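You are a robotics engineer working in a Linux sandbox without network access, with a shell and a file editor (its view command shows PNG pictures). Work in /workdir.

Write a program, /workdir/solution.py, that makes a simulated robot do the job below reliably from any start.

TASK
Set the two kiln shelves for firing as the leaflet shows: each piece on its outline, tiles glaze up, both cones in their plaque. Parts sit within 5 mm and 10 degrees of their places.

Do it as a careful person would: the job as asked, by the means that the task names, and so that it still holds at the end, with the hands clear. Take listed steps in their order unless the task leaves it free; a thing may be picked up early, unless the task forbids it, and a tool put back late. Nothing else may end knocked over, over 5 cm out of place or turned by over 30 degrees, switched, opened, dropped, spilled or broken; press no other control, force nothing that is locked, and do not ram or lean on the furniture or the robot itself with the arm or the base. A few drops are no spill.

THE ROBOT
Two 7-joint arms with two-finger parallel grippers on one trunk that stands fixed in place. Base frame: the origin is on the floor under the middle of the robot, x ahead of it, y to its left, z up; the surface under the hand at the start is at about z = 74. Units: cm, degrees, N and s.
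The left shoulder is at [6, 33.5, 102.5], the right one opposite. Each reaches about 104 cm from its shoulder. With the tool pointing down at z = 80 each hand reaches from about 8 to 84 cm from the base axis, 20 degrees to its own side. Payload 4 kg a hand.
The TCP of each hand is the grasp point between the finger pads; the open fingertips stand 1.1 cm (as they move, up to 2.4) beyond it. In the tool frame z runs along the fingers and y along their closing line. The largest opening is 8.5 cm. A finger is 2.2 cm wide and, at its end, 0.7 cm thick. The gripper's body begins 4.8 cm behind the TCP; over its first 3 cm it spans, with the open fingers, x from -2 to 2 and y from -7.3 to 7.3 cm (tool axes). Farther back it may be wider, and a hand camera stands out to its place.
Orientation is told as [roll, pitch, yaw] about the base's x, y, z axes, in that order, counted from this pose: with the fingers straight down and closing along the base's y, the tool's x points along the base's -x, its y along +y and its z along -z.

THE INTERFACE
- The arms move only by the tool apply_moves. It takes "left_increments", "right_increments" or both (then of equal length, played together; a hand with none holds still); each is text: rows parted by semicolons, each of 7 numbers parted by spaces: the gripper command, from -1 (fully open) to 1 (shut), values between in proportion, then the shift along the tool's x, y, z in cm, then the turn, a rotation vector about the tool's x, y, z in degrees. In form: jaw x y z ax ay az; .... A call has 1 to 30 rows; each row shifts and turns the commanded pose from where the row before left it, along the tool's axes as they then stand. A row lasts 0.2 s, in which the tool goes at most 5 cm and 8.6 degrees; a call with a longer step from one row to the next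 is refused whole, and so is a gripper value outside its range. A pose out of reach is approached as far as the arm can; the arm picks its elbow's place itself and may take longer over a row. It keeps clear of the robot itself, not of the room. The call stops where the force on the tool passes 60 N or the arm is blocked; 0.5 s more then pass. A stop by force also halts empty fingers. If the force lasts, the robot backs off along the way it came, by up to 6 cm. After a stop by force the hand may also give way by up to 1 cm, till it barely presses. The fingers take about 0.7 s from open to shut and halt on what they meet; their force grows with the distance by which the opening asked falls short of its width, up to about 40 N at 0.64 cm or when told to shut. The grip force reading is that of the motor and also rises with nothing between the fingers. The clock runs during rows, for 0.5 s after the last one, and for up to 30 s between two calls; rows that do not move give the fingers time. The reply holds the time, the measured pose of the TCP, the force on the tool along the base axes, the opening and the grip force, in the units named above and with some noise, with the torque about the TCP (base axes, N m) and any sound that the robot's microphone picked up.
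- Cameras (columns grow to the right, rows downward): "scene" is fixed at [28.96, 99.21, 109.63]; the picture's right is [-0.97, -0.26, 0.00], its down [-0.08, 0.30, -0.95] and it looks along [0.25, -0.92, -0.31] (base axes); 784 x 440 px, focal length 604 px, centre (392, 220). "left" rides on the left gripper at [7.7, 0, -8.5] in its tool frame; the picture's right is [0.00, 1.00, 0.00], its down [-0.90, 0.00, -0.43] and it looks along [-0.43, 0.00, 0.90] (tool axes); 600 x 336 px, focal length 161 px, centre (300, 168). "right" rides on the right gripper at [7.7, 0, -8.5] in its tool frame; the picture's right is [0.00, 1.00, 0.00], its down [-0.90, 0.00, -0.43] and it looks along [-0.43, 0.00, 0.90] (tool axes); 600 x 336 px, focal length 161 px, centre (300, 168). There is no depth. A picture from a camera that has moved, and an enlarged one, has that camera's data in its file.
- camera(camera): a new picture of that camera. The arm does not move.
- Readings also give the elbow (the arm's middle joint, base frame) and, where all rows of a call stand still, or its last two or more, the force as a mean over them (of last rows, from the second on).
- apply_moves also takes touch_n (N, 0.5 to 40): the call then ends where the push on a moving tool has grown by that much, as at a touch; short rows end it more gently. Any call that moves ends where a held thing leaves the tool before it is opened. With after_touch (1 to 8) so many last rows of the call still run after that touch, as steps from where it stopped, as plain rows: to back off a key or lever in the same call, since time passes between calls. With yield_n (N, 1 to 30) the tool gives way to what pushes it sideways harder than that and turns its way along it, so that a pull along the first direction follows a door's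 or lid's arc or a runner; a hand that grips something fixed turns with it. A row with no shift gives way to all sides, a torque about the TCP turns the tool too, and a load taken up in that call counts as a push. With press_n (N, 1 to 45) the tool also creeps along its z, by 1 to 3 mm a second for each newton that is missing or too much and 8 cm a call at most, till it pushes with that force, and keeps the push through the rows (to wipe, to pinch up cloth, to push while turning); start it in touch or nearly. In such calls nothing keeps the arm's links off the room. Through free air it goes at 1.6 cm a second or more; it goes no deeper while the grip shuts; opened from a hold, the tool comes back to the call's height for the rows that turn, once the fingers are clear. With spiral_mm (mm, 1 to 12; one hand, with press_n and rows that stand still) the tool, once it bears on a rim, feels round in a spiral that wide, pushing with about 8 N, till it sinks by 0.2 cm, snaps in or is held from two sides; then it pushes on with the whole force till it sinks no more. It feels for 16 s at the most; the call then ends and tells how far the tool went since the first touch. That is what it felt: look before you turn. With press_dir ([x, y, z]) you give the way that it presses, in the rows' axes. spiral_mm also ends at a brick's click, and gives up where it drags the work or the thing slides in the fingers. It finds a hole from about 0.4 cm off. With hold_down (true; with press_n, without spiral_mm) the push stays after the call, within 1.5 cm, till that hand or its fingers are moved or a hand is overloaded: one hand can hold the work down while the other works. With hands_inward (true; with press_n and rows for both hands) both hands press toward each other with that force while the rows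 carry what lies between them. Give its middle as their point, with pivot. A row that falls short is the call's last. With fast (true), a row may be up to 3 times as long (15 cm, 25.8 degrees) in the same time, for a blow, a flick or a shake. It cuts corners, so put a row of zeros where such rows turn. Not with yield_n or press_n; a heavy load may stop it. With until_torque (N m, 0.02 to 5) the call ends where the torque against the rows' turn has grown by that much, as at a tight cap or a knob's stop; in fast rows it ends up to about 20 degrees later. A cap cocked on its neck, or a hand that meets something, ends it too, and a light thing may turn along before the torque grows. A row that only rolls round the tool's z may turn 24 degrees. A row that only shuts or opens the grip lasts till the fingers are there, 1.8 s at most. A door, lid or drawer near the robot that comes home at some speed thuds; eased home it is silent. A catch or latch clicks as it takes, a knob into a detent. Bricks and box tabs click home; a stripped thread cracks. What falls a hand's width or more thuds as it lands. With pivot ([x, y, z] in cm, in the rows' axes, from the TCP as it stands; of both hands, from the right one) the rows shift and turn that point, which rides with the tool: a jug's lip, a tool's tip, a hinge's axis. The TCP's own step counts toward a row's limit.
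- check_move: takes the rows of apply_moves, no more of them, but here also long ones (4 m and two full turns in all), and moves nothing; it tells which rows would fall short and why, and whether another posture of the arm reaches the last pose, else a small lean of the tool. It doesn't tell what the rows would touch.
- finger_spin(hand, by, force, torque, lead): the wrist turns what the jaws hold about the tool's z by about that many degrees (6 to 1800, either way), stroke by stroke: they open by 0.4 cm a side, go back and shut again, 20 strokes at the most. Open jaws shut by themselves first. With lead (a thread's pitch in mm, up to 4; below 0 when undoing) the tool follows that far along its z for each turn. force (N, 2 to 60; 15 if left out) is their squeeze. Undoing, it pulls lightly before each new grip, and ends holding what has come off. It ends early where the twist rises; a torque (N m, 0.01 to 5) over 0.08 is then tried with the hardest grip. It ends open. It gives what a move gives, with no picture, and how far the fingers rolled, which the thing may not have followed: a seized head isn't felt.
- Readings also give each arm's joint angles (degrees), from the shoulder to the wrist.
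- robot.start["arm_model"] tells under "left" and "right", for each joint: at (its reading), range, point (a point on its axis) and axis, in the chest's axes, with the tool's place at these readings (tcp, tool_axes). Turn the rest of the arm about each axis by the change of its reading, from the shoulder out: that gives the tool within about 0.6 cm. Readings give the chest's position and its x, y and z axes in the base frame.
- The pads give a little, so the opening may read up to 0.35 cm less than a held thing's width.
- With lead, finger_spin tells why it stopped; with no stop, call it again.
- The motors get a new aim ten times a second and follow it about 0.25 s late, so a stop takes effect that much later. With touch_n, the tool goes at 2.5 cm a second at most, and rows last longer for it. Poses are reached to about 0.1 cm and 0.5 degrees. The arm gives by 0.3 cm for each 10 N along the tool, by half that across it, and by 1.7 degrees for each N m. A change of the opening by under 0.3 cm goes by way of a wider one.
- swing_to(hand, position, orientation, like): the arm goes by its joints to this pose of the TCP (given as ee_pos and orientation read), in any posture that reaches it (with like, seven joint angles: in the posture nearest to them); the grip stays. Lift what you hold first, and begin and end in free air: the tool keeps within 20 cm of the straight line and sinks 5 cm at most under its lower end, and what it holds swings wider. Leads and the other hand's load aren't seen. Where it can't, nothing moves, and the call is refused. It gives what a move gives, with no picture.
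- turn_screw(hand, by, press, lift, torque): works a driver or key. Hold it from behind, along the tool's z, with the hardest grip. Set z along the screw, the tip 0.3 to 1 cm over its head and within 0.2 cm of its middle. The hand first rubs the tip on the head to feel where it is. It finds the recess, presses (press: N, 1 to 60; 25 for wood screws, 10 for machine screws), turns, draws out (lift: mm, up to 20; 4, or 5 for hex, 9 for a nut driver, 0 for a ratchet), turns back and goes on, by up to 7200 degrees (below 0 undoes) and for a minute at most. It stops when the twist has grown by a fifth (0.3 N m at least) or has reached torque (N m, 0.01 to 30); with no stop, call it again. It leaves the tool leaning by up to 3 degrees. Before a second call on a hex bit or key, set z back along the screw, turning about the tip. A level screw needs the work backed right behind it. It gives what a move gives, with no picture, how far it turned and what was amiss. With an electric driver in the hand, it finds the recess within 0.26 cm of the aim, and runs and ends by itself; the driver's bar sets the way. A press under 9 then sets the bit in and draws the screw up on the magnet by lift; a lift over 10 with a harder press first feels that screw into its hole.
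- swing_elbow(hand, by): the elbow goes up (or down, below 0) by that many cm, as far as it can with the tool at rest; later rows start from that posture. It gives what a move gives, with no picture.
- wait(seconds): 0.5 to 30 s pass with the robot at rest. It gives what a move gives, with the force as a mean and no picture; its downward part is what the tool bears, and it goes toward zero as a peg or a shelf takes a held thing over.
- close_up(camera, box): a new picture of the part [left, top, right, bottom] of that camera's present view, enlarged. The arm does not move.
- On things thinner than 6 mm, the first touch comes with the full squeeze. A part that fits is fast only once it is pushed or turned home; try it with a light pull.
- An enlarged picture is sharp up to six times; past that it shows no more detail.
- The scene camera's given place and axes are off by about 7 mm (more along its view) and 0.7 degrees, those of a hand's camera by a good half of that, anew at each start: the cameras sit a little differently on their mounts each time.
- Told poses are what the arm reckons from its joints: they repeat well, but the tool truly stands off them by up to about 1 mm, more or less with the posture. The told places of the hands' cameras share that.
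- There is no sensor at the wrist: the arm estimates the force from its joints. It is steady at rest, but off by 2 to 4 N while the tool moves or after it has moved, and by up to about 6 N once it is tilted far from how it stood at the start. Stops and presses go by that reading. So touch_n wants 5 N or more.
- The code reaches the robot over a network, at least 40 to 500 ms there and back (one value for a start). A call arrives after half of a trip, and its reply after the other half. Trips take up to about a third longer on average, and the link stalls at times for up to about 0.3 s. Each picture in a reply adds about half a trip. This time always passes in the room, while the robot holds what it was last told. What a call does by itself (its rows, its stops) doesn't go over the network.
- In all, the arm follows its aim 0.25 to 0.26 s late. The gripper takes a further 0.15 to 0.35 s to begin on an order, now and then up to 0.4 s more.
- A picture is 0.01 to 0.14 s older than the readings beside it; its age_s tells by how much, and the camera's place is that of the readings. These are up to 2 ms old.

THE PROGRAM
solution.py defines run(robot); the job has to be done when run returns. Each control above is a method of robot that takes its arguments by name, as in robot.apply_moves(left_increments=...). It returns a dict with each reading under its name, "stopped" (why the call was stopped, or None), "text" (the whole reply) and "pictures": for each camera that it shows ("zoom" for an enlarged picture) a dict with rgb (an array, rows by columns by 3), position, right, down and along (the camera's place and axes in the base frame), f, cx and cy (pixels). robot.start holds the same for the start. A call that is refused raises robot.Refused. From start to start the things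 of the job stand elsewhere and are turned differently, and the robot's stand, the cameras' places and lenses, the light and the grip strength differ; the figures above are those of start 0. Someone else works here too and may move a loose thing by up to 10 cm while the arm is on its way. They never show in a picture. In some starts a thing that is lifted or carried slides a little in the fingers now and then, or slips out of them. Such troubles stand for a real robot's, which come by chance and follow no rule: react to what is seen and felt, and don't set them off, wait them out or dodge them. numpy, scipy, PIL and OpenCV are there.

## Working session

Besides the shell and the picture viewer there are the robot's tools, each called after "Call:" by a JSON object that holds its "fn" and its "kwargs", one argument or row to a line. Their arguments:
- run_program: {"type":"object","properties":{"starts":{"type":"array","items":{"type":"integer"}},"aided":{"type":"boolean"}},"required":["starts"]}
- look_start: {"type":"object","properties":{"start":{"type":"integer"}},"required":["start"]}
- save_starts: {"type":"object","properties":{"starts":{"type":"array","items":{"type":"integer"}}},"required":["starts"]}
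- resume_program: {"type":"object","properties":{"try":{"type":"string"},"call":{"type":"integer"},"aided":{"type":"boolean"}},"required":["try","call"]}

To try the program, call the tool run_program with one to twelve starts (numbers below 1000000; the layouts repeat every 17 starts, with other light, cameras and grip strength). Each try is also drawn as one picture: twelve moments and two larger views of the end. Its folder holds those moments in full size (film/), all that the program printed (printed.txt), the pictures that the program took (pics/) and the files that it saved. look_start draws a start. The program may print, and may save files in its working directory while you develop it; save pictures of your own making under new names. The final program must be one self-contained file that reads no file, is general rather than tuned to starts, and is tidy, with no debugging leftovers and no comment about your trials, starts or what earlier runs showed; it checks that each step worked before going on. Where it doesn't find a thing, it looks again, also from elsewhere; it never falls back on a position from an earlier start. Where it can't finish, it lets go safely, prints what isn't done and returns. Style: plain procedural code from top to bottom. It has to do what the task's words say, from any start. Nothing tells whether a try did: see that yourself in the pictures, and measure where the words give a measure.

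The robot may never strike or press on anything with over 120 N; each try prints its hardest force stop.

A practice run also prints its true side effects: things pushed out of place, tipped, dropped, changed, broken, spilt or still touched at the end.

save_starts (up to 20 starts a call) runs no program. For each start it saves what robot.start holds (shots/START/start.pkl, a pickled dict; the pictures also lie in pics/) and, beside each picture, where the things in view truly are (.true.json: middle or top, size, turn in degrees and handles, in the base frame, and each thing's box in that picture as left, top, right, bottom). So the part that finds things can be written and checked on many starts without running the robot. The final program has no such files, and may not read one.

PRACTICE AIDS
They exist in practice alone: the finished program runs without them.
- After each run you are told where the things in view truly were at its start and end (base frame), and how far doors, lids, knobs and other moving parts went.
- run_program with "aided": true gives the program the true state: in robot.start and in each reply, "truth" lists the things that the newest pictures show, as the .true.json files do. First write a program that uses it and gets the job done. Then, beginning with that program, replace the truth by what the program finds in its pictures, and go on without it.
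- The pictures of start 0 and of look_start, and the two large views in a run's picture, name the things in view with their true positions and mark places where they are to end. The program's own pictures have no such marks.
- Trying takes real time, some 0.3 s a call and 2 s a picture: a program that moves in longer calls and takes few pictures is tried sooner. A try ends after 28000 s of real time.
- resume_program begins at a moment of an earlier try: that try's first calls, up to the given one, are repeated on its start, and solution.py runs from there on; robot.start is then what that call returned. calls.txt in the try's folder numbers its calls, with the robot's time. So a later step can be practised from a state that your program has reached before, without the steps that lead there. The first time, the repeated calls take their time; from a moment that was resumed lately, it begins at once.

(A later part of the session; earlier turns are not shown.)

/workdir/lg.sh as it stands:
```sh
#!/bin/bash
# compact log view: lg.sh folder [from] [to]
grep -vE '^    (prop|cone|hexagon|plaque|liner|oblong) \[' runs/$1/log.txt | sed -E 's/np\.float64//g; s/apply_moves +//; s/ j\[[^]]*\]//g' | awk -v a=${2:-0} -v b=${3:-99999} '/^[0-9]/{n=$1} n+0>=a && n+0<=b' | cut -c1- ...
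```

```bash
cd /workdir; ./lg.sh 039_start71 64 86 170; echo; ./lg.sh 039_start64 312 330 170; echo; ./lg.sh 039_start73 54 112 150
```

```text
64 114.5 right n3 [45.75, -11.4, 84.86] [0.0, -0.3, 171.6] gap 5.67 F[-2.2, -1.0, 1.3]  
65 camera right   
    measure hexagon [ 45.85 -11.38  76.13] [0.09 1.65 0.66]
66 close_up right   
    measure hexagon [ 46.08 -11.47  76.13] [0.24 1.69 0.8 ]
    measure bottom shelf [43.2  -9.38 73.93] [0.02 0.02 0.99]
    seat hexagon 1 [0.26 0.05]
  plan 0.12s hexagon 6 ('right', [72.0, -33.7, 73.9], [0.0, 0.0, 2.2, 0.0, -0.0, 0.0], 1.4, [46.8, -4.8, 76.1], (5.6), [])
  plan 0.10s hexagon 6 ('right', [72.0, -33.7, 73.9], [0.0, 0.0, 2.2, 0.0, -0.0, 0.0], 1.4, [46.8, -4.8, 76.1], (5.6), [])
67 118.6 right n12 [71.95, -33.74, 82.59] [0.1, 0.1, -167.5] gap 6.47 F[-0.7, -1.6, 0.4]  
68 camera right   
    measure hexagon [ 71.89 -33.59  73.93] [0.13 0.35 0.81]
69 close_up right   
    measure hexagon [ 71.91 -33.61  73.93] [0.03 0.28 0.9 ]
  plan 0.03s hexagon 1 ('right', [71.9, -33.6, 73.9], [0.0, 0.0, 2.2, 0.0, -0.0, 0.0], 1.4, [46.8, -4.8, 76.1], (2.0), [])
70 122.9 right n6 [71.81, -33.67, 76.19] [0.1, 0.1, -167.5] gap 6.47 F[-0.7, -1.1, 1.0]  
71 124.7 right n3 [71.83, -33.67, 76.24] [0.1, 0.1, -167.5] gap 3.88 F[-0.9, -2.0, 3.0]  
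>>> The hexagon was not where the fingers closed; looking again.
72 126.3 right n3 [71.83, -33.67, 76.15] [0.1, 0.1, -167.5] gap 5.67 F[-1.2, -1.4, 0.2]  
73 127.4 right n3 [71.84, -33.64, 82.66] [0.1, 0.1, -167.5] gap 5.67 F[-1.1, -0.9, 0.3]  
74 129.7 right n8 [67.25, -33.69, 91.67] [-0.2, 11.8, 180.0] gap 8.47 F[-0.9, -0.4, 0.4]  
75 camera right   
76 132.1 right n8 [72.89, -24.36, 86.23] [0.0, 11.7, -172.6] gap 8.47 F[-0.5, -0.2, 0.6]  
77 camera right   
78 close_up right   
79 134.3 right n7 [63.9, -32.9, 86.26] [-0.1, 12.3, -179.5] gap 8.47 F[0.0, -0.6, 0.5]  
80 camera right   
81 close_up right   
82 136.7 right n7 [73.06, -41.19, 86.16] [0.0, 11.7, 173.5] gap 8.47 F[-1.3, 0.1, 1.2]  
83 camera right   
84 close_up right   
    stray hexagon [ 77.77 -32.66  74.44] upright 0 True 0.93 0.94
  plan 0.10s hexagon 6 ('right', [66.3, -43.4, 73.9], [0.0, 0.0, 2.2, -60.0, -0.0, 0.0], 1.4, [46.8, -4.8, 76.1], (5.3), [])
  plan 0.10s hexagon 6 ('right', [66.3, -43.4, 73.9], [0.0, 0.0, 2.2, -60.0, -0.0, 0.0], 1.4, [46.8, -4.8, 76.1], (5.3), [])
85 143.5 right n9 [66.34, -43.42, 82.6] [-0.1, 0.0, 145.0] gap 6.47 F[-0.4, -1.1, 0.4]  
86 camera right   

312 close_up left   
    measure oblong [61.93  3.26 82.72] [0.1  0.29 1.  ]
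    measure upper shelf [58.31 -4.93 81.22] [0.01 0.4  0.83]
    seat oblong 0 [0.07 0.64]
  plan 0.03s oblong 1 ('right', [40.2, 22.8, 73.9], [0.0, 0.0, 2.2, 0.0, -0.0, 0.0], 1.4, [54.7, -13.2, 82.7], (7.1), [])
  plan 0.03s oblong 1 ('right', [40.2, 22.8, 73.9], [0.0, 0.0, 2.2, 0.0, -0.0, 0.0], 1.4, [54.7, -13.2, 82.7], (7.1), [])
313 493.6 left n18 [44.89, 61.95, 98.12] [-0.3, 0.0, -179.7] gap 5.72 F[0.3, -0.7, 0.6]  
314 499.4 right n23 [40.12, 22.81, 82.58] [0.0, 0.1, -109.4] gap 6.52 F[-0.3, 1.2, -0.8]  
315 camera right   
    measure oblong [40.25 22.64 73.94] [0.12 0.27 0.98]
316 close_up right   
    measure oblong [40.29 22.69 73.94] [0.06 0.06 1.  ]
  plan 0.04s oblong 1 ('right', [40.3, 22.7, 73.9], [0.0, 0.0, 2.2, 0.0, -0.0, 0.0], 1.4, [54.7, -13.2, 82.7], (2.5), [])
317 503.7 right n6 [40.29, 22.71, 76.13] [0.0, 0.2, -109.9] gap 6.52 F[-0.8, 0.8, 1.1]  
318 505.5 right n3 [40.26, 22.79, 76.27] [0.0, 0.2, -109.9] gap 3.92 F[-1.5, 1.8, 3.7]  
>>> The oblong was not where the fingers closed; looking again.
319 507.2 right n3 [40.26, 22.75, 76.09] [0.0, 0.2, -109.9] gap 5.72 F[-0.3, -0.1, 0.5]  
320 508.4 right n3 [40.24, 22.78, 82.61] [0.0, 0.2, -109.9] gap 5.72 F[-0.7, 0.7, -1.6]  
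321 514.2 right n25 [45.16, -62.0, 98.06] [-0.1, -0.2, -179.8] gap 5.72 F[-0.3, -0.3, -0.1]  
322 518.0 left n13 [39.29, 22.85, 92.32] [-0.1, 0.1, 162.7] gap 8.52 F[0.4, -0.1, -1.5]  
323 camera left   
    measure cone [39.03 36.59 73.94] [0.02 3.41 0.73]
324 520.6 left n9 [42.24, 37.95, 87.12] [0.0, -0.1, -173.0] gap 8.52 F[1.8, -0.2, -0.2]  
325 camera left   
326 close_up left   
327 522.9 left n7 [32.33, 30.54, 87.05] [-0.1, -0.4, 173.6] gap 8.52 F[1.5, 0.8, 0.0]  
328 camera left   
329 close_up left   
330 525.1 left n7 [40.45, 21.14, 87.03] [-0.2, -0.2, 160.4] gap 8.52 F[0.3, 0.8, 0.1]  

54 close_up right   
    measure hexagon [ 49.97 -51.53  74.01] [0.02 0.07 0.82]
  plan 0.02s hexagon 1 ('right', [50.0, -51.5, 74.0], [0.0, 0.0, 2.2, -60.0, -0.0, 0.0], 1.4, [61.6, -20.0, 76.2], (1.7), [])
55 115.2 right n6 [49.92, -51.57, 76.2] [-0.1, -0.2, 163.2] gap 6.49 F[0.7, 0.6, 1.4]  
56 117.3 right n3 [49.94, -51.56, 76.24] [-0.2, -0.2, 163.2] gap 5.08 F[0.9, 0.2, 2.0]  
57 121.2 right n13 [61.61, -19.92, 80.25] [0.1, 0.1, -149.8] gap 3.89 F[1.0, 1.5, 0.9] stopped in row 13 (right hand): the held thing left the tool; t
>>> The hexagon slipped out of the fingers; looking for it.
58 123.3 right n3 [61.61, -19.92, 80.24] [0.2, 0.1, -149.8] gap 5.67 F[0.8, 1.5, 0.6]  
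59 124.7 right n3 [61.59, -19.88, 86.73] [0.2, 0.2, -149.8] gap 5.67 F[0.1, 1.7, 2.0]  
60 127.6 right n10 [50.98, -35.52, 91.79] [-0.1, 12.1, 177.5] gap 8.48 F[0.4, 2.3, 0.6]  
61 camera right   
62 130.7 right n9 [55.32, -13.46, 88.55] [0.1, 12.0, -158.2] gap 8.48 F[-0.4, 1.7, 1.3]  
63 camera right   
64 close_up right   
65 133.8 right n7 [48.39, -23.56, 88.6] [0.1, 12.1, -166.7] gap 8.48 F[0.1, 2.2, 1.3]  
66 camera right   
67 close_up right   
68 137.1 right n7 [59.11, -29.58, 88.59] [-0.2, 11.8, -175.9] gap 8.48 F[0.7, 1.7, 2.3]  
69 camera right   
70 close_up right   
    stray hexagon [ 62.01 -20.29  76.73] upright 0 True 0.91 0.92
  plan 0.04s hexagon 1 ('right', [62.0, -20.3, 76.2], [-0.0, 0.0, 2.2, 60.0, -0.0, 0.0], 1.4, [61.6, -20.0, 76.2], (3.3), [])
  plan 0.04s hexagon 1 ('right', [62.0, -20.3, 76.2], [-0.0, 0.0, 2.2, 60.0, -0.0, 0.0], 1.4, [61.6, -20.0, 76.2], (3.3), [])
71 144.0 right n6 [57.17, -21.39, 87.85] [0.0, 12.0, -166.5] gap 8.48 F[-0.2, 1.8, 2.5]  
72 camera right   
    measure hexagon [ 77.95 -33.69  74.01] [0.12 0.58 0.91]
73 close_up right   
    measure hexagon [ 62.04 -20.24  76.21] [0.06 1.05 0.91]
    measure bottom shelf [ 58.31 -20.    74.01] [0.02 0.02 0.99]
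    seat hexagon 1 [0.47 0.42]
  plan 0.04s hexagon 1 ('right', [62.0, -20.2, 76.2], [-0.0, 0.0, 2.2, 60.0, -0.0, 0.0], 1.4, [61.6, -20.0, 76.2], (3.2), [])
  plan 0.04s hexagon 1 ('right', [62.0, -20.2, 76.2], [-0.0, 0.0, 2.2, 60.0, -0.0, 0.0], 1.4, [61.6, -20.0, 76.2], (3.2), [])
74 147.8 right n7 [62.07, -20.3, 84.93] [-0.1, 0.0, -150.2] gap 6.49 F[0.9, 2.0, 1.6]  
75 camera right   
76 close_up right   
    measure hexagon [ 62.04 -20.32  76.21] [0.09 1.24 0.98]
  plan 0.04s hexagon 1 ('right', [62.0, -20.3, 76.2], [-0.0, 0.0, 2.2, 60.0, -0.0, 0.0], 1.4, [61.6, -20.0, 76.2], (0.3), [])
77 152.9 right n6 [62.05, -20.34, 78.42] [-0.1, 0.1, -149.2] gap 6.49 F[-0.1, 0.8, 1.9]  
78 155.0 right n3 [62.05, -20.33, 78.46] [-0.1, 0.1, -149.2] gap 5.08 F[-0.1, 0.7, 2.4]  
79 157.3 right n5 [61.66, -20.0, 80.27] [-0.1, 0.1, -149.8] gap 3.89 F[0.4, 0.6, 1.8] stopped in row 5 (right hand): the held thing left the tool; the
>>> The hexagon slipped out of the fingers; looking for it.
80 159.3 right n3 [61.66, -20.0, 80.26] [-0.1, 0.1, -149.7] gap 5.67 F[0.5, 0.5, 1.8]  
81 160.7 right n3 [61.61, -19.97, 86.85] [-0.1, 0.2, -149.7] gap 5.67 F[0.7, 0.0, 1.2]  
82 163.2 right n8 [57.26, -21.23, 91.86] [-0.1, 11.9, -166.5] gap 8.48 F[0.3, 2.3, 1.7]  
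83 camera right   
84 165.7 right n6 [55.36, -13.43, 88.6] [0.0, 11.9, -157.8] gap 8.48 F[0.8, 2.2, 3.1]  
85 camera right   
86 close_up right   
87 169.1 right n7 [48.43, -23.5, 88.62] [0.0, 12.2, -167.0] gap 8.48 F[1.4, 2.0, 1.8]  
88 camera right   
89 close_up right   
90 172.2 right n7 [59.19, -29.48, 88.57] [0.1, 12.1, -175.3] gap 8.48 F[-0.4, 1.3, 1.2]  
91 camera right   
92 close_up right   
    stray hexagon [ 61.91 -20.27  76.73] upright 0 True 0.85 0.93
  plan 0.04s hexagon 1 ('right', [61.9, -20.3, 76.2], [-0.0, 0.0, 2.2, 60.0, -0.0, 0.0], 1.4, [61.6, -20.0, 76.2], (3.3), [])
  plan 0.04s hexagon 1 ('right', [61.9, -20.3, 76.2], [-0.0, 0.0, 2.2, 60.0, -0.0, 0.0], 1.4, [61.6, -20.0, 76.2], (3.3), [])
93 178.9 right n6 [57.09, -21.37, 87.88] [-0.1, 12.2, -167.0] gap 8.48 F[0.6, 1.0, 1.8]  
94 camera right   
95 close_up right   
    measure hexagon [ 61.98 -20.22  76.21] [0.09 1.59 0.93]
    measure bottom shelf [ 58.31 -20.01  74.01] [0.01 0.02 0.99]
    seat hexagon 1 [0.4  1.14]
  plan 0.05s hexagon 1 ('right', [62.0, -20.2, 76.2], [-0.0, 0.0, 2.2, 60.0, -0.0, 0.0], 1.4, [61.7, -20.0, 76.2], (3.2), [])
  plan 0.04s hexagon 1 ('right', [62.0, -20.2, 76.2], [-0.0, 0.0, 2.2, 60.0, -0.0, 0.0], 1.4, [61.7, -20.0, 76.2], (3.2), [])
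96 182.8 right n7 [62.01, -20.21, 84.94] [-0.1, -0.3, -150.9] gap 6.49 F[0.4, 0.0, 2.1]  
97 camera right   
98 close_up right   
    measure hexagon [ 61.98 -20.31  76.21] [0.09 1.66 0.89]
  plan 0.05s hexagon 1 ('right', [62.0, -20.3, 76.2], [-0.0, 0.0, 2.2, 60.0, -0.0, 0.0], 1.4, [61.7, -20.0, 76.2], (0.4), [])
99 187.9 right n6 [61.99, -20.3, 78.46] [-0.1, -0.2, -149.6] gap 6.49 F[0.4, 1.1, 2.5]  
100 189.9 right n3 [61.99, -20.3, 78.47] [-0.1, -0.2, -149.6] gap 5.08 F[0.2, 1.1, 2.6]  
101 191.8 right n5 [61.67, -19.98, 80.28] [0.0, 0.1, -149.6] gap 5.08 F[1.1, 1.1, 0.9]  
102 close_up right   
    in hand hexagon [ 0.04  0.03  0.02  0.    0.05 -0.04] 0.98 1.85
103 camera right   
    measure bottom shelf [ 58.31 -20.03  74.01] [0.02 0.06 0.99]
104 194.0 right n2 [61.59, -20.03, 79.61] [0.0, 0.0, -149.6] gap 5.08 F[1.2, 1.3, 2.2]  
105 195.8 right n5 [61.71, -20.1, 78.49] [0.0, 0.0, -150.1] gap 5.08 F[0.3, 1.2, 1.6]  
    lowered to [ 0.08 -0.07  0.03]
106 197.8 right n3 [61.73, -20.09, 78.51] [0.0, 0.1, -150.1] gap 5.67 F[0.3, 1.2, 2.3]  
107 199.2 right n3 [61.67, -20.05, 85.02] [0.1, 0.1, -150.1] gap 5.67 F[0.3, 1.0, 2.1]  
108 camera right   
    measure hexagon [ 61.42 -20.02  76.21] [0.23 0.75 0.57]
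109 close_up right   
    measure hexagon [ 61.69 -20.07  76.21] [0.28 0.86 0.86]
    measure bottom shelf [ 58.35 -20.    74.01] [0.05 0.03 0.97]
    seat hexagon 1 [0.08 0.13]
  plan 0.16s hexagon 6 ('right', [40.9, -41.4, 74.0], [0.0, 0.0, 2.2, 0.0, -0.0, 0.0], 1.4, [58.3, -14.2, 76.2], (6.2), [])
  plan 0.16s hexagon 6 ('right', [40.9, -41.4, 74.0], [0.0, 0.0, 2.2, 0.0, -0.0, 0.0], 1.4, [58.3, -14.2, 76.2], (6.2), [])
110 204.1 right n11 [40.87, -41.42, 82.75] [0.1, 0.0, -174.0] gap 6.49 F[0.3, 1.9, 1.6]  
111 camera right   
    measure hexagon [ 37.32 -26.12  74.01] [0.1  0.64 0.77]
    measure hexagon [ 40.94 -41.43  74.01] [0.02 0.15 0.8 ]
    measure hexagon [ 28.8  -47.39  74.01] [0.05 0.05 0.88]
112 close_up right   
    measure hexagon [ 40.96 -41.44  74.01] [0.03 0.65 0.9 ]
  plan 0.03s hexagon 1 ('right', [41.0, -41.4, 74.0], [0.0, 0.0, 2.2, 0.0, -0.0, 0.0], 1.4, [58.3, -14.2, 76.2], (2.7), [])
```

```bash
cd /workdir; cat src/p5_find.py src/p5_stray.py
```

```text
# ---------------------------------------------------------------- finding things

def paint(view, corner_sets, grow=0):
    """The pixels covered by the convex hulls of these sets of corners."""
    mask = np.zeros(view["image"].shape[:2], np.uint8)
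    back = inv(eye(view))
    for corners in corner_sets:
        local = carry(back, corners)
        ahead, behind = local[local[:, 2] > 0.5], local[local[:, 2] <= 0.5, None]
        if len(ahead):
            cuts = ahead + (behind - ahead) * (0.5 - ahead[:, 2:]) / (behind - ahead)[..., 2:]
            local = np.vstack([ahead, cuts.reshape(-1, 3)])
            uv = view["centre"] + view["f"] * local[:, :2] / local[:, 2:]
            cv2.fillConvexPoly(mask, cv2.convexHull(np.int32(uv * 8)), 255, cv2.LINE_AA, 3)
    return cv2.dilate(mask, np.ones((2 * grow + 1,) * 2, np.uint8)) > 250


def cover(view, solids, grow=0):
    return paint(view, [s["corners"] for s in solids], grow)


def silhouette(view, kind, T, grow=0):
    return paint(view, [carry(T, corners) for corners in FORMS[kind]["painted"]], grow)


def shelves():
    return all_of("bottom shelf") + all_of("upper shelf")


def sort_colours(view):
    """Add to the view which pixels have each kind's colour, judged against the table's."""
    spots = np.array(list(product(range(30, 78, 2), range(-50, 51, 2), [TABLE["z"]])))
    spots = spots[in_sight(view, spots, solids_of(THINGS))]
    if len(spots) > 10:
        TABLE[view["hand"]] = np.median(sample(view["image"], project(view, spots)), axis=0)
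    ratio = (view["image"] + 4) / (TABLE[view["hand"]] + 4)
    grey = ratio.mean(axis=2)
    red, blue, light = (ratio[..., 0] - ratio[..., 1]) / grey, (ratio[..., 2] - ratio[..., 1]) / grey, np.log(grey)
    hue, strength = np.degrees(np.arctan2(-blue, red)), np.hypot(red, blue)
    lit = ratio.max(axis=2) > 0.4
    warm = lit & (strength > 0.24)
    pale = (light > 0.2) & (strength < 0.35) & (light + 2 * (red - blue) > 0.5)
    pink = (light > np.where(red > 0.11, -0.45, 0.1)) & (strength < 0.3) & (red > 0.05) & (red + blue > -0.01)
    for shelf in shelves():
        top = paint(view, [shelf["solids"][0]["corners"][:4]], 2)
        bare = top & pale & ~cover(view, solids_of(t for t in THINGS if t["kind"] in PIECES))
        if bare.sum() > 50:
            pink &= ~top | (red + blue > np.median((red + blue)[bare]) + 0.045)
    masks = {"hexagon": pink, "prop": warm & (hue > 58) & (hue < 90), "cone": warm & (hue > 27) & (hue < 52),
             "plaque": warm & (hue > 10) & (hue < 30), "liner": lit & (blue > 0.2) & (red > 0.05),
             "oblong": (light > 0.1) & (red < -0.05) & (blue < -0.05), "pale": pale,
             "table": (strength < np.where(light < -0.6, 0.25, 0.15)) & ~pale & (light > -1.6)}
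    view["colours"] = {name: cv2.medianBlur(mask.astype(np.uint8), 3) > 0 for name, mask in masks.items()}
    hands = cover(view, view["hands"], 2) | (cover(view, view["hands"], 14) & (light < -1.3))
    view["blind"] = np.pad(hands[1:-1, 1:-1], 1, constant_values=True)
    return view


def best_rectangle(views, z, length, width):
    """The pose of the pale rectangle that stands out best on the level z."""
    xs, ys = np.arange(20, 98, 0.5), np.arange(-65, 65, 0.5)
    grid = np.stack(np.meshgrid(xs, ys, [z], indexing="ij"), axis=-1)[:, :, 0]
    votes = [sample(np.float32((2 * v["colours"]["pale"] - 1) * ~v["blind"]), project(v, grid)) for v in views]
    plan = np.sum(votes, axis=0) / np.maximum(np.abs(votes).sum(axis=0), 1)
    offsets = np.dstack(np.mgrid[-50:51, -50:51]) * 0.5
    fits = []
    for angle in range(0, 180, 3):
        u, v = offsets @ heading(angle)[:2], offsets @ heading(angle + 90)[:2]
        out = np.maximum(np.abs(u) - length / 2, np.abs(v) - width / 2)
        inside, around = (out < 0) & (out > -3), (out > 0) & (out < 2)
        score = cv2.filter2D(plan, -1, inside / inside.sum() - around / around.sum(), borderType=cv2.BORDER_CONSTANT)
        i, k = np.unravel_index(score.argmax(), score.shape)
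        fits.append((pose(xs[i], ys[k], z, angle), score[i, k]))
    return max(fits, key=lambda fit: fit[1])[0]


def fit_shelf(views, kind, T, screens=()):
    """A shelf's pose near this one and on the same level, if its edges and outlines are there; else None."""
    fits = [refine_widely([v], kind, T, (1, 1, 0.5, 0, 0, 10), screens) for v in views
            if in_sight(v, carry(T, FORMS[kind]["points"])).mean() > 0.6]
    found, share = max(fits, key=lambda fit: fit[1], default=(T, 0))
    return moved(found, (T[2, 3] - found[2, 3]) * UP) if share > 0.45 else None


def find_shelf(views, kind, foot):
    """The pose of a shelf whose underside is at that level, or None."""
    length, width, height = FORMS[kind]["size"]
    return fit_shelf(views, kind, moved(best_rectangle(views, foot + height, length, width), -height * UP))


def find_leaflet(views):
    """The pose at which the card's edges stand out best against the table, or None."""
    form, spots, fits = FORMS["leaflet"], np.array(list(product(range(66, 96), range(-28, 29), [TABLE["z"]]))), []
    inward = 0.8 * np.cross([-0.87, 0, 0.5], form["ways"])
    lights = [np.where(view["blind"], np.nan, np.log(view["image"].mean(axis=2) + 4)) for view in views]
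    for yaw in range(-14, 15, 2):
        sides = [spots[:, None] + carry(pose(yaw=yaw), form["points"] + way * inward) for way in (1, -1)]
        contrast = [np.subtract(*(sample(light, project(view, side)) for side in sides))
                    for view, light in zip(views, lights)]
        score = np.nansum(np.clip(np.hstack(contrast) / 0.4, -1, 1), axis=1) / len(inward)
        fits.append((pose(*spots[score.argmax()], yaw), score.max()))
    T, score = max(fits, key=lambda fit: fit[1])
    LOG.append(("leaflet", score))
    return T if score > 0.9 else None


def floor_at(point, headroom=np.inf):
    """The level of what a piece would lie on here, leaving out a shelf that is farther than that above the point."""
    tops = [top_of(s) for s in shelves()
            if np.all(np.abs(carry(inv(s["T"]), point)[:2]) < np.array(FORMS[s["kind"]]["size"][:2]) / 2)]
    return max([TABLE["z"], *(top for top in tops if top < point[2] + headroom)])


def floors():
    return [TABLE["z"], *(top_of(shelf) for shelf in shelves())]


def laid_flat(kind, T):
    """The pose in which a piece would come to rest from this one, with no other piece in its way."""
    middle, rest = middle_of(kind, T), resting(kind, posture_of(kind, T))
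    return pose(*middle[:2], floor_at(middle, 0), bearing((T @ inv(rest))[:, 0])) @ rest


def patches(mask):
    """The area and the middle of each patch in the mask."""
    solid_part = cv2.morphologyEx(np.uint8(mask), cv2.MORPH_OPEN, np.ones((3, 3), np.uint8))
    _, _, sizes, middles = cv2.connectedComponentsWithStats(solid_part)
    return list(zip(sizes[1:, 4], middles[1:]))


def evidence(view, kind, floor, things):
    """+1 where the picture has this kind's colour, -1 where not, 0 where one of the things may be in the way."""
    tall = [t for t in things if top_of(t) > floor + 0.5]
    alike = [t for t in tall if t["kind"] == kind or t["kind"] not in PIECES or t["astray"]]
    sides = cover(view, solids_of(shelves()), 2) & ~paint(view, [s["solids"][0]["corners"][:4] for s in shelves()])
    unclear = view["blind"] | cover(view, solids_of(alike), 2) | sides
    return np.where(view["colours"][kind], 1, -1 * ~cover(view, solids_of(tall), 1)).astype(np.float32) * ~unclear


def agreement(view, kind, T, signs):
    """The share of a piece that is in plain view, and how much of that has its colour."""
    corners = project(view, carry(T, np.vstack(FORMS[kind]["painted"])))
    if np.any(corners < 0) or np.any(corners > view["image"].shape[1::-1]):
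        return 0, 0
    inside = signs[silhouette(view, kind, T)]
    return np.mean(inside != 0), np.sum(inside > 0) / max(np.sum(inside != 0), 1)


def match(view, kind, T, signs):
    """Slide the silhouette over the evidence. Gives the best pose on the same level, and its score."""
    shadow = silhouette(view, kind, T).astype(np.uint8)
    x, y, w, h = cv2.boundingRect(shadow)
    if not w:
        return T, -np.inf
    pad = max(w, h) // 2
    window = signs[max(y - pad, 0):y + h + pad, max(x - pad, 0):x + w + pad]
    scores = cv2.matchTemplate(window, np.float32(shadow[y:y + h, x:x + w]), cv2.TM_CCORR)
    _, score, _, corner = cv2.minMaxLoc(scores)
    middle = carry(T, np.vstack(FORMS[kind]["painted"]).mean(axis=0))
    shift = np.array(corner) - [min(x, pad), min(y, pad)]
    return moved(T, cast(view, project(view, middle) + shift, middle[2]) - middle), score


def fit_piece(view, kind, pixel, floor, signs, things):
    """The pose of a piece of this kind that shows at that pixel, or None."""
    form, fits = FORMS[kind], []
    for yaw in range(0, 360 // form["turns"], 12):
        T = pose(yaw=yaw)
        middle = carry(T, np.vstack(form["painted"]).mean(axis=0))
        fits.append(match(view, kind, moved(T, cast(view, pixel, floor + middle[2]) - middle), signs))
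    fits.sort(key=lambda fit: -fit[1])
    screens = solids_of(t for t in things if top_of(t) > floor + 0.5)
    fits = [refine([view], kind, match(view, kind, T, signs)[0], screens) for T, _ in fits[:8 if kind == "cone" else 2]]
    T, share = max(fits, key=lambda fit: fit[1] + agreement(view, kind, fit[0], signs)[1])
    plain, coloured = agreement(view, kind, T, signs)
    body = cover(view, placed(T, form["solids"]), 2)
    around = cover(view, placed(T, form["solids"]), 5) & ~body & (signs != 0)
    ground = view["colours"]["table" if floor == TABLE["z"] else "pale"] & (signs < 0)
    LOG.append((kind, T[:3, 3].round(1), np.round([plain, coloured, share, ground[around].mean() if around.any() else -1], 2)))
    if plain > 0.55 and coloured > 0.7 and share > 0.5 and ground[around].sum() > 0.5 * around.sum() \
            and abs(floor_at(T[:3, 3]) - floor) < 0.1:
        return T


LOG = []


def range_to(view, T):
    return norm(T[:3, 3] - eye(view)[:3, 3])


def doubt_pieces(view):
    """Mark the pieces that are not where they were; measure those that are nearer than before."""
    uncovered = [t for t in THINGS if t["kind"] in PIECES and floor_at(t["T"][:3, 3]) < t["T"][2, 3] + 4]
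    for piece in [t for t in uncovered if not t["astray"] and range_to(view, t["T"]) < 50]:
        signs = evidence(view, piece["kind"], foot_of(piece), others(piece))
        plain, coloured = agreement(view, piece["kind"], piece["T"], signs)
        if plain > 0.5:
            piece["lost"] = coloured < 0.5 and (piece["T"][2, 3] > TABLE["z"] + 1 or
                                                refine([view], piece["kind"], piece["T"], screens_for(piece))[1] < 0.85)
        if plain > 0.7 and not piece["lost"] and range_to(view, piece["T"]) < 0.8 * piece["range"]:
            measure(view, piece)


def doubt_shelves(view):
    """Mark a shelf that is in plain view but whose edges are not where they were."""
    for shelf in [s for s in shelves() if range_to(view, s["T"]) < 40]:
        if in_sight(view, carry(shelf["T"], FORMS[shelf["kind"]]["points"]), screens_for(shelf)).mean() > 0.6:
            shelf["lost"] = fit_shelf([view], shelf["kind"], shelf["T"], screens_for(shelf)) is None
            LOG.append(("shelf lost", shelf["kind"])) if shelf["lost"] else 0


def find_pieces(view):
    """Add the pieces that the picture shows and that are not yet known."""
    for kind, floor in product([kind for kind in PIECES if empty_seats([kind])], floors()):
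        known = [t for t in THINGS if not t["lost"]]
        signs = evidence(view, kind, floor, known)
        for area, pixel in patches(signs > 0):
            T = pose(*cast(view, pixel, floor + 1) - UP)
            if area < 30 or range_to(view, T) > 55 or abs(T[1, 3]) > 68 or abs(floor_at(T[:3, 3]) - floor) > 0.1:
                continue
            if 0.3 < area / max(silhouette(view, kind, T).sum(), 1) < 3.5:
                T = fit_piece(view, kind, pixel, floor, signs, known)
                if T is not None:
                    lost = [t for t in all_of(kind) if t["lost"]]
                    forget(*sorted(lost, key=lambda t: apart(t["T"], T)[0])[:1])
                    known.append(remember(kind, T, range=range_to(view, T)))
                    signs = evidence(view, kind, floor, known)


def screens_for(thing):
    return solids_of(t for t in others(thing) if not t["lost"] and top_of(t) > foot_of(thing) + 0.5)


def measure(view, thing, screens=()):
    """Fit a known thing to its edges in this view. Tells whether they are there."""
    T, share = refine_finely([view], thing["kind"], thing["T"], [*screens, *screens_for(thing)])
    LOG.append(("measure " + thing["kind"], T[:3, 3].round(2), np.round([*apart(T, thing["T"]), share], 2)))
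    if share > 0.5:
        set_pose_with_load(thing, T)
        thing["range"] = range_to(view, T)
    return share > 0.5


def study(view):
    """Bring what is known up to date with this picture."""
    sort_colours(view)
    doubt_shelves(view)
    doubt_pieces(view)
    find_pieces(view)
    return view


# ---------------------------------------------------------------- finding a fallen piece, any way up

def missing(kind):
    return sum(not piece["lost"] for piece in all_of(kind)) < len(SEATS[kind][1])


def stray_signs(view, kind):
    """The evidence for the colour of a piece's top and for that of the rest. Tiles are of the plaque's clay."""
    known = [t for t in others(*shelves()) if not t["lost"]]
    tiles = cover(view, solids_of(t for t in known if FORMS[t["kind"]]["glazed"]), 2)
    return np.dstack([evidence(view, colour, TABLE["z"], known) * ~(tiles & (colour == "plaque"))
                      for colour in (kind, "plaque" if FORMS[kind]["glazed"] else kind)])


def stray_spots(view, kind):
    """Where the picture has this kind's colours and nothing known accounts for them; the likeliest first."""
    spots = []
    for area, pixel in patches(stray_signs(view, kind).max(axis=2) > 0):
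        hits = [cast(view, pixel, floor + 0.7) for floor in sorted(floors(), reverse=True)]
        spot = next((hit for hit in hits if floor_at(hit) > hit[2] - 1), hits[-1])
        if area > 25 and range_to(view, pose(*spot)) < 55 and 20 < spot[0] < 102 and abs(spot[1]) < 68:
            spots.append((area / max(cover(view, placed(pose(*spot), FORMS[kind]["solids"])).sum(), 1), spot))
    return [spot for size, spot in sorted(spots, key=lambda s: -s[0]) if 0.2 < size < 4]


@lru_cache(None)
def skin(kind):
    """Points spread over a piece, and outward normals as long as the area that each point stands for."""
    points, normals, chance = [], [], np.random.default_rng(0)
    for hull in (ConvexHull(s["corners"]) for s in FORMS[kind]["solids"]):
        for corners, plane in zip(hull.points[hull.simplices], hull.equations):
            area = norm(np.cross(*(corners[1:] - corners[0]))) / 2
            count = int(400 * area / hull.area) + 1
            points.append(chance.dirichlet((1, 1, 1), count) @ corners)
            normals += [plane[:3] * area / count] * count
    return np.vstack(points), np.array(normals)


def likeness(views, kind, poses):
    """For each pose, the share of a piece's area that shows the right colour, less the share that shows a wrong one."""
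    points, normals = skin(kind)
    total = 0
    for view in views:
        P = inv(eye(view)) @ poses
        turn = P[:, :3, :3].transpose(0, 2, 1)
        local = points @ turn + P[:, None, :3, 3]
        area = np.maximum(0, -(normals @ turn * local).sum(axis=2)) / norm(local, axis=2)
        signs = sample(view["signs"], view["centre"] + view["f"] * local[..., :2] / np.maximum(local[..., 2:], 1))
        total += (area * np.where(points[:, 2] > 0.72, signs[..., 0], signs[..., 1])).sum(axis=1)
    return 3 * total / len(views) / norm(normals, axis=1).sum()


def climb(views, kind, spot):
    """Poses near the spot that suit the colours in all the views, the best first; each is improved by random steps."""
    centre, chance = pose(*middle_of(kind, pose())), np.random.default_rng(0)
    poses = np.array([pose(*spot, yaw) @ turn for turn, yaw in product(POSTURES.values(), range(0, 360, 36))])
    for size in np.geomspace(1.5, 0.08, 50):
        steps = np.tile(np.eye(4), (8, len(poses), 1, 1))
        turns = chance.normal(0, 14 * size, (7 * len(poses), 3)) * [1, *[2.5 / radius_of(kind)] * 2]
        steps[1:, :, :3, :3] = Rotation.from_rotvec(turns, degrees=True).as_matrix().reshape(7, -1, 3, 3)
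        steps[1:, :, :3, 3] = chance.normal(0, 0.7 * size, (7, len(poses), 3))
        scores = likeness(views, kind, (poses @ steps).reshape(-1, 4, 4) @ inv(centre)).reshape(8, -1)
        poses = (poses @ steps)[scores.argmax(axis=0), np.arange(len(poses))]
    return poses[np.argsort(-scores.max(axis=0))] @ inv(centre)


def fit_stray(views, closes, kind, spot):
    """The pose of a piece of this kind near the spot, and whether it rests flat; None if there is no such piece."""
    screens = solids_of(t for t in THINGS if not t["lost"] and top_of(t) > spot[2] + 1)
    for view in views:
        signs = stray_signs(view, kind)
        view["signs"] = cv2.GaussianBlur(np.maximum(signs, signs[..., ::-1] - 1), (0, 0), 1)
    poses = climb(views, kind, spot)[:8]
    fits = [(*refine(closes, kind, T, screens, (1, 1, 1, 10, 10, 10), pose(*middle_of(kind, T))), False) for T in poses]
    flats = [laid_flat(kind, fit[0]) for fit in fits]
    ground = flats[0] @ inv(resting(kind, posture_of(kind, flats[0])))
    flats += [ground @ pose(yaw=yaw) @ resting(kind, posture) for posture, yaw in product(POSTURES, (0, 90, 180, 270))]
    fits += [(*refine(closes, kind, T, screens), True) for T in flats if likeness(views, kind, T[None])[0] > 0.2]
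    fits = [fit for fit in fits if levels(placed(fit[0], FORMS[kind]["solids"]))[0] > TABLE["z"] - 0.4]
    if not fits:
        return None
    likes = likeness(views, kind, np.array([fit[0] for fit in fits]))
    # An upright plaque has all the edges of one that lies upside down, and those of its pockets too.
    merits = [share + 0.08 * flat + 0.27 * (kind == "plaque" and T[2, 2] > 0.5) for T, share, flat in fits] + likes
    (T, share, flat), like = fits[merits.argmax()], likes[merits.argmax()]
    LOG.append(("stray", kind, middle_of(kind, T).round(2), posture_of(kind, T), round(tilt_of(T)), flat, round(share, 2), round(like, 2)))
    if share < 0.55 or like < 0.2:
        return None
    if kind == "prop" and T[:3, 2] @ np.r_[T[:2, 3] / norm(T[:2, 3]) / 3, -1] > 0:
        # A prop is alike at both ends; the upper or else the nearer one counts as its head.
        T = T @ pose(z=PROP[1][0, 2], roll=180)
    return (laid_flat(kind, T), True) if flat or np.all(apart(T, laid_flat(kind, T)) < (0.15, 2.5)) else (T, False)
```

```bash
cd /workdir; cat src/p6_plan.py; cat x2.py x3.py x5.py
```

```text
# ---------------------------------------------------------------- choosing how to move a piece

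HOVER = 6.5
APPROACH = 1.8
RELEASE = 0.6


@lru_cache(None)
def grips(kind, posture):
    """The ways to hold a piece that lies so: the tool's pose in its frame, the width held, and a cost.

    The steeply pitched ones can bring a fallen piece back to its feet."""
    form, rest, found = FORMS[kind], resting(kind, posture), []
    pitches, slack, bites = (0, 12, 22, 32, 45, -12, -22, -32), form["slack"], form["bites"]
    if posture != "upright":
        pitches, slack, bites = (0, 22, 45, 52, 58, -32, -38), [*slack, 0.6, -0.6], [BITE + 0.08]
    for (facing, width), pitch, offset, bite in product(form["holds"], pitches, slack, bites):
        closing, lean = rest[:3, :3] @ heading(facing + 90), np.sin(np.radians(pitch))
        if abs(closing[2]) < 0.1:
            tip = heading(bearing(closing) - 90) * (offset + 0.6 * lean) + (bite + 1.1 * abs(lean)) * UP
            G = inv(rest) @ tool_pose(*tip, bearing(closing) - 90, pitch) @ pose(z=-fingertip(width))
            rights = pitch == 45 if form["flat"] else not -30 < pitch < 50 and G[2, 2] < 0
            cost = max(pitch / 8, -pitch / 5) + abs(offset) + 3 * (width - form["holds"][0][1] + bite - bites[0])
            handy = cost < 4.5 if posture == "upright" else rights
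            found.append({"G": G, "width": width, "cost": cost, "handy": handy})
    return found


def grips_at(kind, T):
    return grips(kind, posture_of(kind, T))


def all_turns(kind, T):
    turns = FORMS[kind]["turns"]
    return [T @ pose(yaw=360 * k / turns) for k in range(turns)]


def crowding(gaps, things):
    """A cost for these gaps, and the loose pieces that would first have to be moved away."""
    blockers = [thing for thing, gap in zip(things, gaps) if gap < 0.3]
    if any(thing["kind"] not in PIECES or thing["seat"] is not None for thing in blockers):
        return np.inf, []
    return 8 * np.max(1 - gaps[gaps >= 0.3], initial=0) + 30 * len(blockers), blockers


def room_at(piece, T, grip, opening, arriving):
    """The crowding of the hand, opened by that much, at the piece's pose T; if arriving, of the piece too."""
    body = placed(T, FORMS[piece["kind"]]["solids"])
    fingers = hand_at(T @ grip["G"], grip["width"] + opening)
    floor, lowest = levels(body)[0], levels(fingers)[0]
    if lowest < floor + 0.05 or abs((T @ grip["G"])[2, 1]) > 0.35:
        return np.inf, []
    things = [t for t in others(piece) if top_of(t) > floor + 0.3
              and not (t["kind"] == SEATS[piece["kind"]][0] and top_of(t) < lowest and floor > t["T"][2, 3] + 0.2)]
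    return crowding(gaps_to(fingers + body * arriving, things), things)


def arm_cost(hand, T):
    return (strain(hand, T) + strain(hand, moved(T, HOVER * UP))) / 2


def pick_cost(hand, T):
    """The cost for the arm of picking at this pose; least if the hand already hovers over it."""
    way = apart(ARMS[hand]["aim"], moved(T, HOVER * UP))
    return arm_cost(hand, T) + min(way @ [0.4, 0.12], 3) + way[0] / 50


def put_cost(hand, piece, T, grip):
    return arm_cost(hand, T @ grip["G"]) + room_at(piece, T, grip, RELEASE, True)[0]


def room_to_pick(piece, grip):
    """The crowding of the hand that takes this piece, its blockers, and by how much the fingers had best open."""
    rooms = [(*room_at(piece, piece["T"], grip, opening, False), opening) for opening in (1.4, RELEASE)]
    return min(rooms, key=lambda room: room[0] - 2 * room[2])


def best_plan(pieces, goals):
    """The cheapest way for one hand to bring one of the pieces to one of the goals (pose, cost), or None."""
    holds, options = grips_at(pieces[0]["kind"], pieces[0]["T"]), []
    for (g, grip), hand in product(enumerate(holds), SIDE):
        if min(strain(hand, piece["T"] @ grip["G"]) for piece in pieces) == np.inf:
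            continue
        puts = [(cost + arm_cost(hand, goal @ grip["G"]), k) for k, (goal, cost) in enumerate(goals)
                if (goal @ grip["G"])[2, 2] < -0.5]
        for p, piece in enumerate(pieces):
            T = piece["T"] @ grip["G"]
            cost = grip["cost"] + pick_cost(hand, T)
            options += [(cost + onward + norm(goals[k][0][:3, 3] - T[:3, 3]) / 20, hand, p, g, k) for onward, k in puts]

    @lru_cache(None)
    def picking(p, g):
        return room_to_pick(pieces[p], holds[g])

    @lru_cache(None)
    def putting(p, g, k):
        return room_at(pieces[p], goals[k][0], holds[g], RELEASE, True)

    best, least = None, np.inf
    for cost, hand, p, g, k in sorted(options):
        if cost >= least:
            break
        (near, blockers, opening), (far, more) = picking(p, g), putting(p, g, k)
        if cost + near + far < least:
            least = cost + near + far
            best = {"hand": hand, "piece": pieces[p], "grip": holds[g], "opening": opening,
                    "goal": goals[k][0], "blockers": blockers + more, "cost": least,
                    "sites": [pieces[p]["T"][:3, 3], goals[k][0][:3, 3]]}
    return best


def meeting(giver, given, taken):
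    """The pose over the table in which both hands hold a piece by these grips, leaning alike toward each other."""
    a, b, T = given["G"][:3, 2], taken["G"][:3, 2], np.eye(4)
    up, left = -(a + b) / norm(a + b), SIDE[giver] * (b - a) / norm(b - a)
    T[:3, :3] = np.cross(left, up), left, up
    return moved(T, [52, 0, TABLE["z"] + 22] - carry(T, given["G"][:3, 3]))


def plan_handover(piece):
    """The cheapest way for one hand to lift a piece that lies upside down and pass it to the other, or None."""
    kind, options = piece["kind"], []
    for giver, taker in (("left", "right"), ("right", "left")) if posture_of(kind, piece["T"]) == "upside down" else ():
        for given, taken in product(grips_at(kind, piece["T"]), grips(kind, "upright")):
            if given["G"][:3, 2] @ taken["G"][:3, 2] > -0.3:
                T = meeting(giver, given, taken)
                cost = (given["cost"] + taken["cost"] + pick_cost(giver, piece["T"] @ given["G"])
                        + strain(giver, T @ given["G"]) + strain(taker, T @ taken["G"]) - 20 * (T @ given["G"])[2, 2])
                options.append((cost, giver, taker, given, taken))
    best, least = None, np.inf
    for cost, giver, taker, given, taken in sorted(options, key=lambda option: option[0]):
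        if cost >= least:
            break
        hands = [swept(hand_at(g["G"], g["width"] + 0.5), -HOVER * g["G"][:3, 2]) for g in (given, taken)]
        cost += np.interp(distances(*hands).min(), (0.25, 0.3, 1.5), (np.inf, 10, 0))
        near, blockers, opening = room_to_pick(piece, given) if cost < least else (0, [], 0)
        if cost + near < least:
            least = cost + near
            best = {"hand": giver, "piece": piece, "grip": given, "opening": opening, "taker": taker, "taken": taken,
                    "blockers": blockers, "cost": least, "sites": [piece["T"][:3, 3]]}
    return best


def plan_move(piece, goals):
    return best_plan([piece], goals) or plan_handover(piece)


def free_spots(piece, shunned=(), posture=None):
    """Goals on the bare table that both hands reach, away from the shunned points."""
    rest = resting(piece["kind"], posture or posture_of(piece["kind"], piece["T"]))
    spots = np.array(list(product(range(34, 72, 3), range(-42, 43, 3), [TABLE["z"] + 0.5])))
    gaps = np.min([(spots @ s["planes"][:, :3].T + s["planes"][:, 3]).max(axis=1)
                   for thing in others(piece) for s in thing["bulk"]], axis=0) - radius_of(piece["kind"])
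    reach = np.max([norm(spots - shoulder(hand), axis=1) for hand in SIDE], axis=0)
    costs = np.where(gaps > 2, np.maximum(0, 7 - gaps) * 1.5 + np.maximum(0, reach - 68) / 3, np.inf)
    for point in shunned:
        costs += np.maximum(0, 20 - norm((spots - point)[:, :2], axis=1)) * 2
    goals = []
    while len(goals) < 48 and costs.min() < np.inf:
        spot = spots[costs.argmin()]
        goals += [(pose(*spot[:2], TABLE["z"], yaw) @ rest, costs.min()) for yaw in range(0, 360, 30)]
        costs[norm(spots - spot, axis=1) < 12] = np.inf
    return goals


def on_edge(piece):
    return FORMS[piece["kind"]]["flat"] and posture_of(piece["kind"], piece["T"]) not in ("upright", "upside down")


def drags(piece):
    """The ways to press shut fingertips on the top of a piece that is not standing tall.

    A tile on its edge is pressed along a line, about which it can tip over."""
    kind, corners = piece["kind"], piece["solids"][0]["corners"]
    if FORMS[kind]["flat"] or posture_of(kind, piece["T"]) != "upright":
        height = corners[:, 2].max()
        top = 0.85 * corners[corners[:, 2] > height - 0.4].mean(axis=0) + 0.15 * corners.mean(axis=0)
        facings, leans = range(0, 360, 30), [(0, 0), (0, 1), (15, 1.1), (30, 1.1), (45, 1.1)]
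        if on_edge(piece):
            facings = bearing(piece["T"][:, 2]) + np.array([0, 180])
            leans = [(15, 1.1), (-15, -1.1), (30, 1.1), (-30, -1.1)]
        for facing, (pitch, aside) in product(facings, leans):
            start = tool_pose(*top[:2], height + 0.4, facing, pitch) @ pose(aside, 0, -fingertip(0.3))
            yield {"start": start, "gap": 0.3, "shut": None, "askew": 0, "cost": abs(pitch) / 15 + 2 * abs(aside)}


def pinches(piece):
    """The grips on a standing piece set on askew, so that it may turn as the fingers shut."""
    kind = piece["kind"]
    if not FORMS[kind]["flat"] and posture_of(kind, piece["T"]) == "upright":
        for grip, askew in product(grips(kind, "upright"), (14, -14, 26, -26, 38, -38, 48, -48)):
            cos, sin, _ = heading(abs(askew))
            yield {"start": piece["T"] @ pose(yaw=askew) @ grip["G"], "askew": askew, "shut": grip["width"] - 1,
                   "gap": min((grip["width"] + 2.2 * sin) / cos, 2 * radius_of(kind)) + 0.8,
                   "cost": abs(askew) / 3 + grip["cost"] / 3}


def grip_cost(piece, T):
    """What the easiest handy grip on the piece would cost at this pose. Out of reach, nearer counts as better."""
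    least = min(norm((T[:3, 3] - shoulder(hand))[:2]) for hand in SIDE) - 40
    least = least if least > 33 else 60 if piece["astray"] else np.inf
    holds = [grip for grip in grips_at(piece["kind"], T) if grip["handy"]]
    costs = [grip["cost"] + min(arm_cost(hand, T @ grip["G"]) for hand in SIDE) for grip in holds]
    for k in np.argsort(costs):
        if costs[k] < least:
            least = min(least, costs[k] + room_at(piece, T, holds[k], RELEASE, True)[0])
    return least


def swept(solids, shift):
    return [solid(s["corners"], s["corners"] + shift) for s in solids]


def slide(piece, askew, pull, things):
    """Where the piece ends if it is turned and drawn so, what that costs, and the loose pieces in its way."""
    kind, T = piece["kind"], piece["T"]
    end = laid_flat(kind, moved(T @ pose(yaw=askew), pull))
    middle, floor = middle_of(kind, end), foot_of(piece)
    if not (floor - 2.5 < floor_at(middle, 0) < floor + 0.3 and middle[0] > 33 and abs(middle[1]) < 62):
        return end, np.inf, []
    core = [solid(0.8 * s["corners"] + 0.2 * middle_of(kind, T)) for s in piece["solids"]]
    met = [thing for thing, before, after in zip(things, gaps_to(core, things), gaps_to(swept(core, pull), things))
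           if after < before - 0.05 and (before > 0.4 or top_of(thing) > middle_of(kind, T)[2])]
    track = swept(piece["solids"] + placed(moved(end, -pull), FORMS[kind]["solids"]), pull)
    cost, blockers = crowding(gaps_to(track, met), met)
    # A leaning piece is drawn downhill; a tile on its edge is drawn so that it tips over, best with its glaze up.
    downhill = (-T[:3, 2] if on_edge(piece) else T[:3, :3] @ end[2, :3]) * [1, 1, 0]
    along = downhill @ pull / norm(pull)
    cost += 50 * (norm(downhill) - max(along, -0.7 * along * on_edge(piece))) + abs(norm(pull) - 7) / 3
    return end, cost + grip_cost(piece, end) if cost < np.inf else cost, blockers


def plan_tow(piece):
    """How to draw a piece that no hand can lift along the table to where one can, or None."""
    above = [t for t in others(piece) if top_of(t) > foot_of(piece) + 0.3]
    slides, options = {}, []
    for hold, hand in product([*drags(piece), *pinches(piece)], SIDE):
        start = hold["start"]
        cost = hold["cost"] + arm_cost(hand, start)
        if cost < np.inf and crowding(gaps_to(hand_at(start, hold["gap"]), above), above)[0] < np.inf:
            for way, length in product(range(0, 360, 30), (2, 4, 7, 11, 16)):
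                pull, key = heading(way) * length, (hold["askew"], way, length)
                if key not in slides:
                    slides[key] = slide(piece, hold["askew"], pull, above)
                end, onward, blockers = slides[key]
                if onward < np.inf:
                    options.append({**hold, "hand": hand, "pull": pull, "end": end, "blockers": blockers,
                                    "sites": [start[:3, 3], end[:3, 3]], "cost": cost + onward})
    best, least = None, np.inf
    for plan in sorted(options, key=lambda plan: plan["cost"])[:1000]:
        if plan["cost"] >= least:
            break
        cost = plan["cost"] + arm_cost(plan["hand"], moved(plan["start"], plan["pull"]))
        if cost < least:
            near, blockers = crowding(gaps_to(swept(hand_at(plan["start"], plan["gap"]), plan["pull"]), above), above)
            if cost + near < least:
                best, least = {**plan, "blockers": plan["blockers"] + blockers, "cost": cost + near}, cost + near
    return best


import os
_K = int(os.getcwd().split('start')[-1])
def _drop(robot, kind, pitch, spot=None, height=0.7, roll=0):
    opts = []
    for piece, grip, hand in product(loose(kind), grips(kind, 'upright'), SIDE):
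        if abs(tool_numbers(grip['G'])[4] - 45) < 1 and grip['cost'] < 5.7:
            c = arm_cost(hand, piece['T'] @ grip['G'])
            if c < np.inf: opts.append((c + room_at(piece, piece['T'], grip, 1.4, False)[0], len(opts), piece, grip, hand))
    if not opts or min(opts)[0] > 25: return _p('NO DROP', kind)
    _, _, piece, grip, hand = min(opts)
    arm = ARMS[hand]; take_turn(robot, hand)
    travel(robot, hand, moved(piece['T'] @ grip['G'], HOVER * UP), grip['width'] + 1.4)
    piece = confirm(robot, hand, piece)[0]
    if not piece: return _p('NO DROP', kind)
    target = piece['T'] @ grip['G']
    go(robot, hand, moved(target, HOVER * UP), target, target, touch_n=10); set_gap(robot, hand, grip['width'] - 1.2)
    forget(piece); arm['load'] = placed(inv(grip['G']), FORMS[kind]['solids'])
    opts = []
    for (S, c), facing in product(free_spots(piece)[::12] if spot is None else [(pose(*spot), 0)], (60, 90, 120)):
        T = tool_pose(*S[:3, 3], facing * SIDE[hand], pitch, roll)
        T = moved(T, (S[2, 3] + height - levels(hand_at(T, grip['width'] + 1) + placed(T, arm['load']))[0]) * UP)
        opts.append((c + way_cost(hand, [T, T], 5), len(opts), T))
    T = min(opts)[2]
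    travel(robot, hand, T)
    arm['load'] = []; set_gap(robot, hand, grip['width'] + 1.5); rise(robot, hand)
    _p('DROPPED', kind, T[:3, 3].round(1))
    recover(robot, kind, np.r_[T[:2, 3], TABLE['z']])
    _truth(robot, kind, T[:3, 3])
    for _ in range(5):
        if not any(p['astray'] and set_right(robot, p) for p in list(THINGS)): break
    _p('RESULT', kind, 'astray', sum(p['astray'] for p in THINGS), 'missing', missing(kind))
def _truth(robot, kind, near):
    for p in all_of(kind):
        if p['astray']: _p('   EST', middle_of(kind, p['T']).round(2), round(tilt_of(p['T'])))
    tr = pickle.load(open(sorted(f for f in os.listdir('.') if f.startswith('tr'))[-1], 'rb'))
    for t in (tr if isinstance(tr, list) else sum(tr.values(), [])):
        if t.get('tilt', 0) and t['tilt'] > 3: _p('   TRUE', t)
def _run(robot):
    take_readings(robot.start)
    for hand, arm in ARMS.items():
        arm["aim"] = arm["at"]; arm["first view"] = make_view(hand, robot.start["pictures"][hand])
    survey(robot)
    for kind in (('liner', 'cone'), ('oblong', 'prop'), ('hexagon', 'cone'), ('plaque', 'prop'))[_K % 4]:
        _drop(robot, kind, -60 if FORMS[kind]['flat'] else -35)
    for hand in SIDE: park(robot, hand)

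_INJECT = 0.25
_CAP = 900

_K = int(os.getcwd().split('start')[-1])
_CAP = 110
def _run(robot):
    clock = robot.start['clock']
    folder, n = {5: ('033_start5', 411), 25: ('033_start25', 592), 28: ('033_start28', 400 if clock < 660 else 476)}[_K]
    _resume(robot, folder, n)
    take_readings(robot.start)
    for a in ARMS.values(): a['aim'] = a['at']; a['load'] = []
    _show()
    done = load_shelf(robot, "upper shelf", [["plaque"], ["liner", "oblong"], ["cone"]])
    for hand in SIDE: park(robot, hand)
    print('DONE', done)
```

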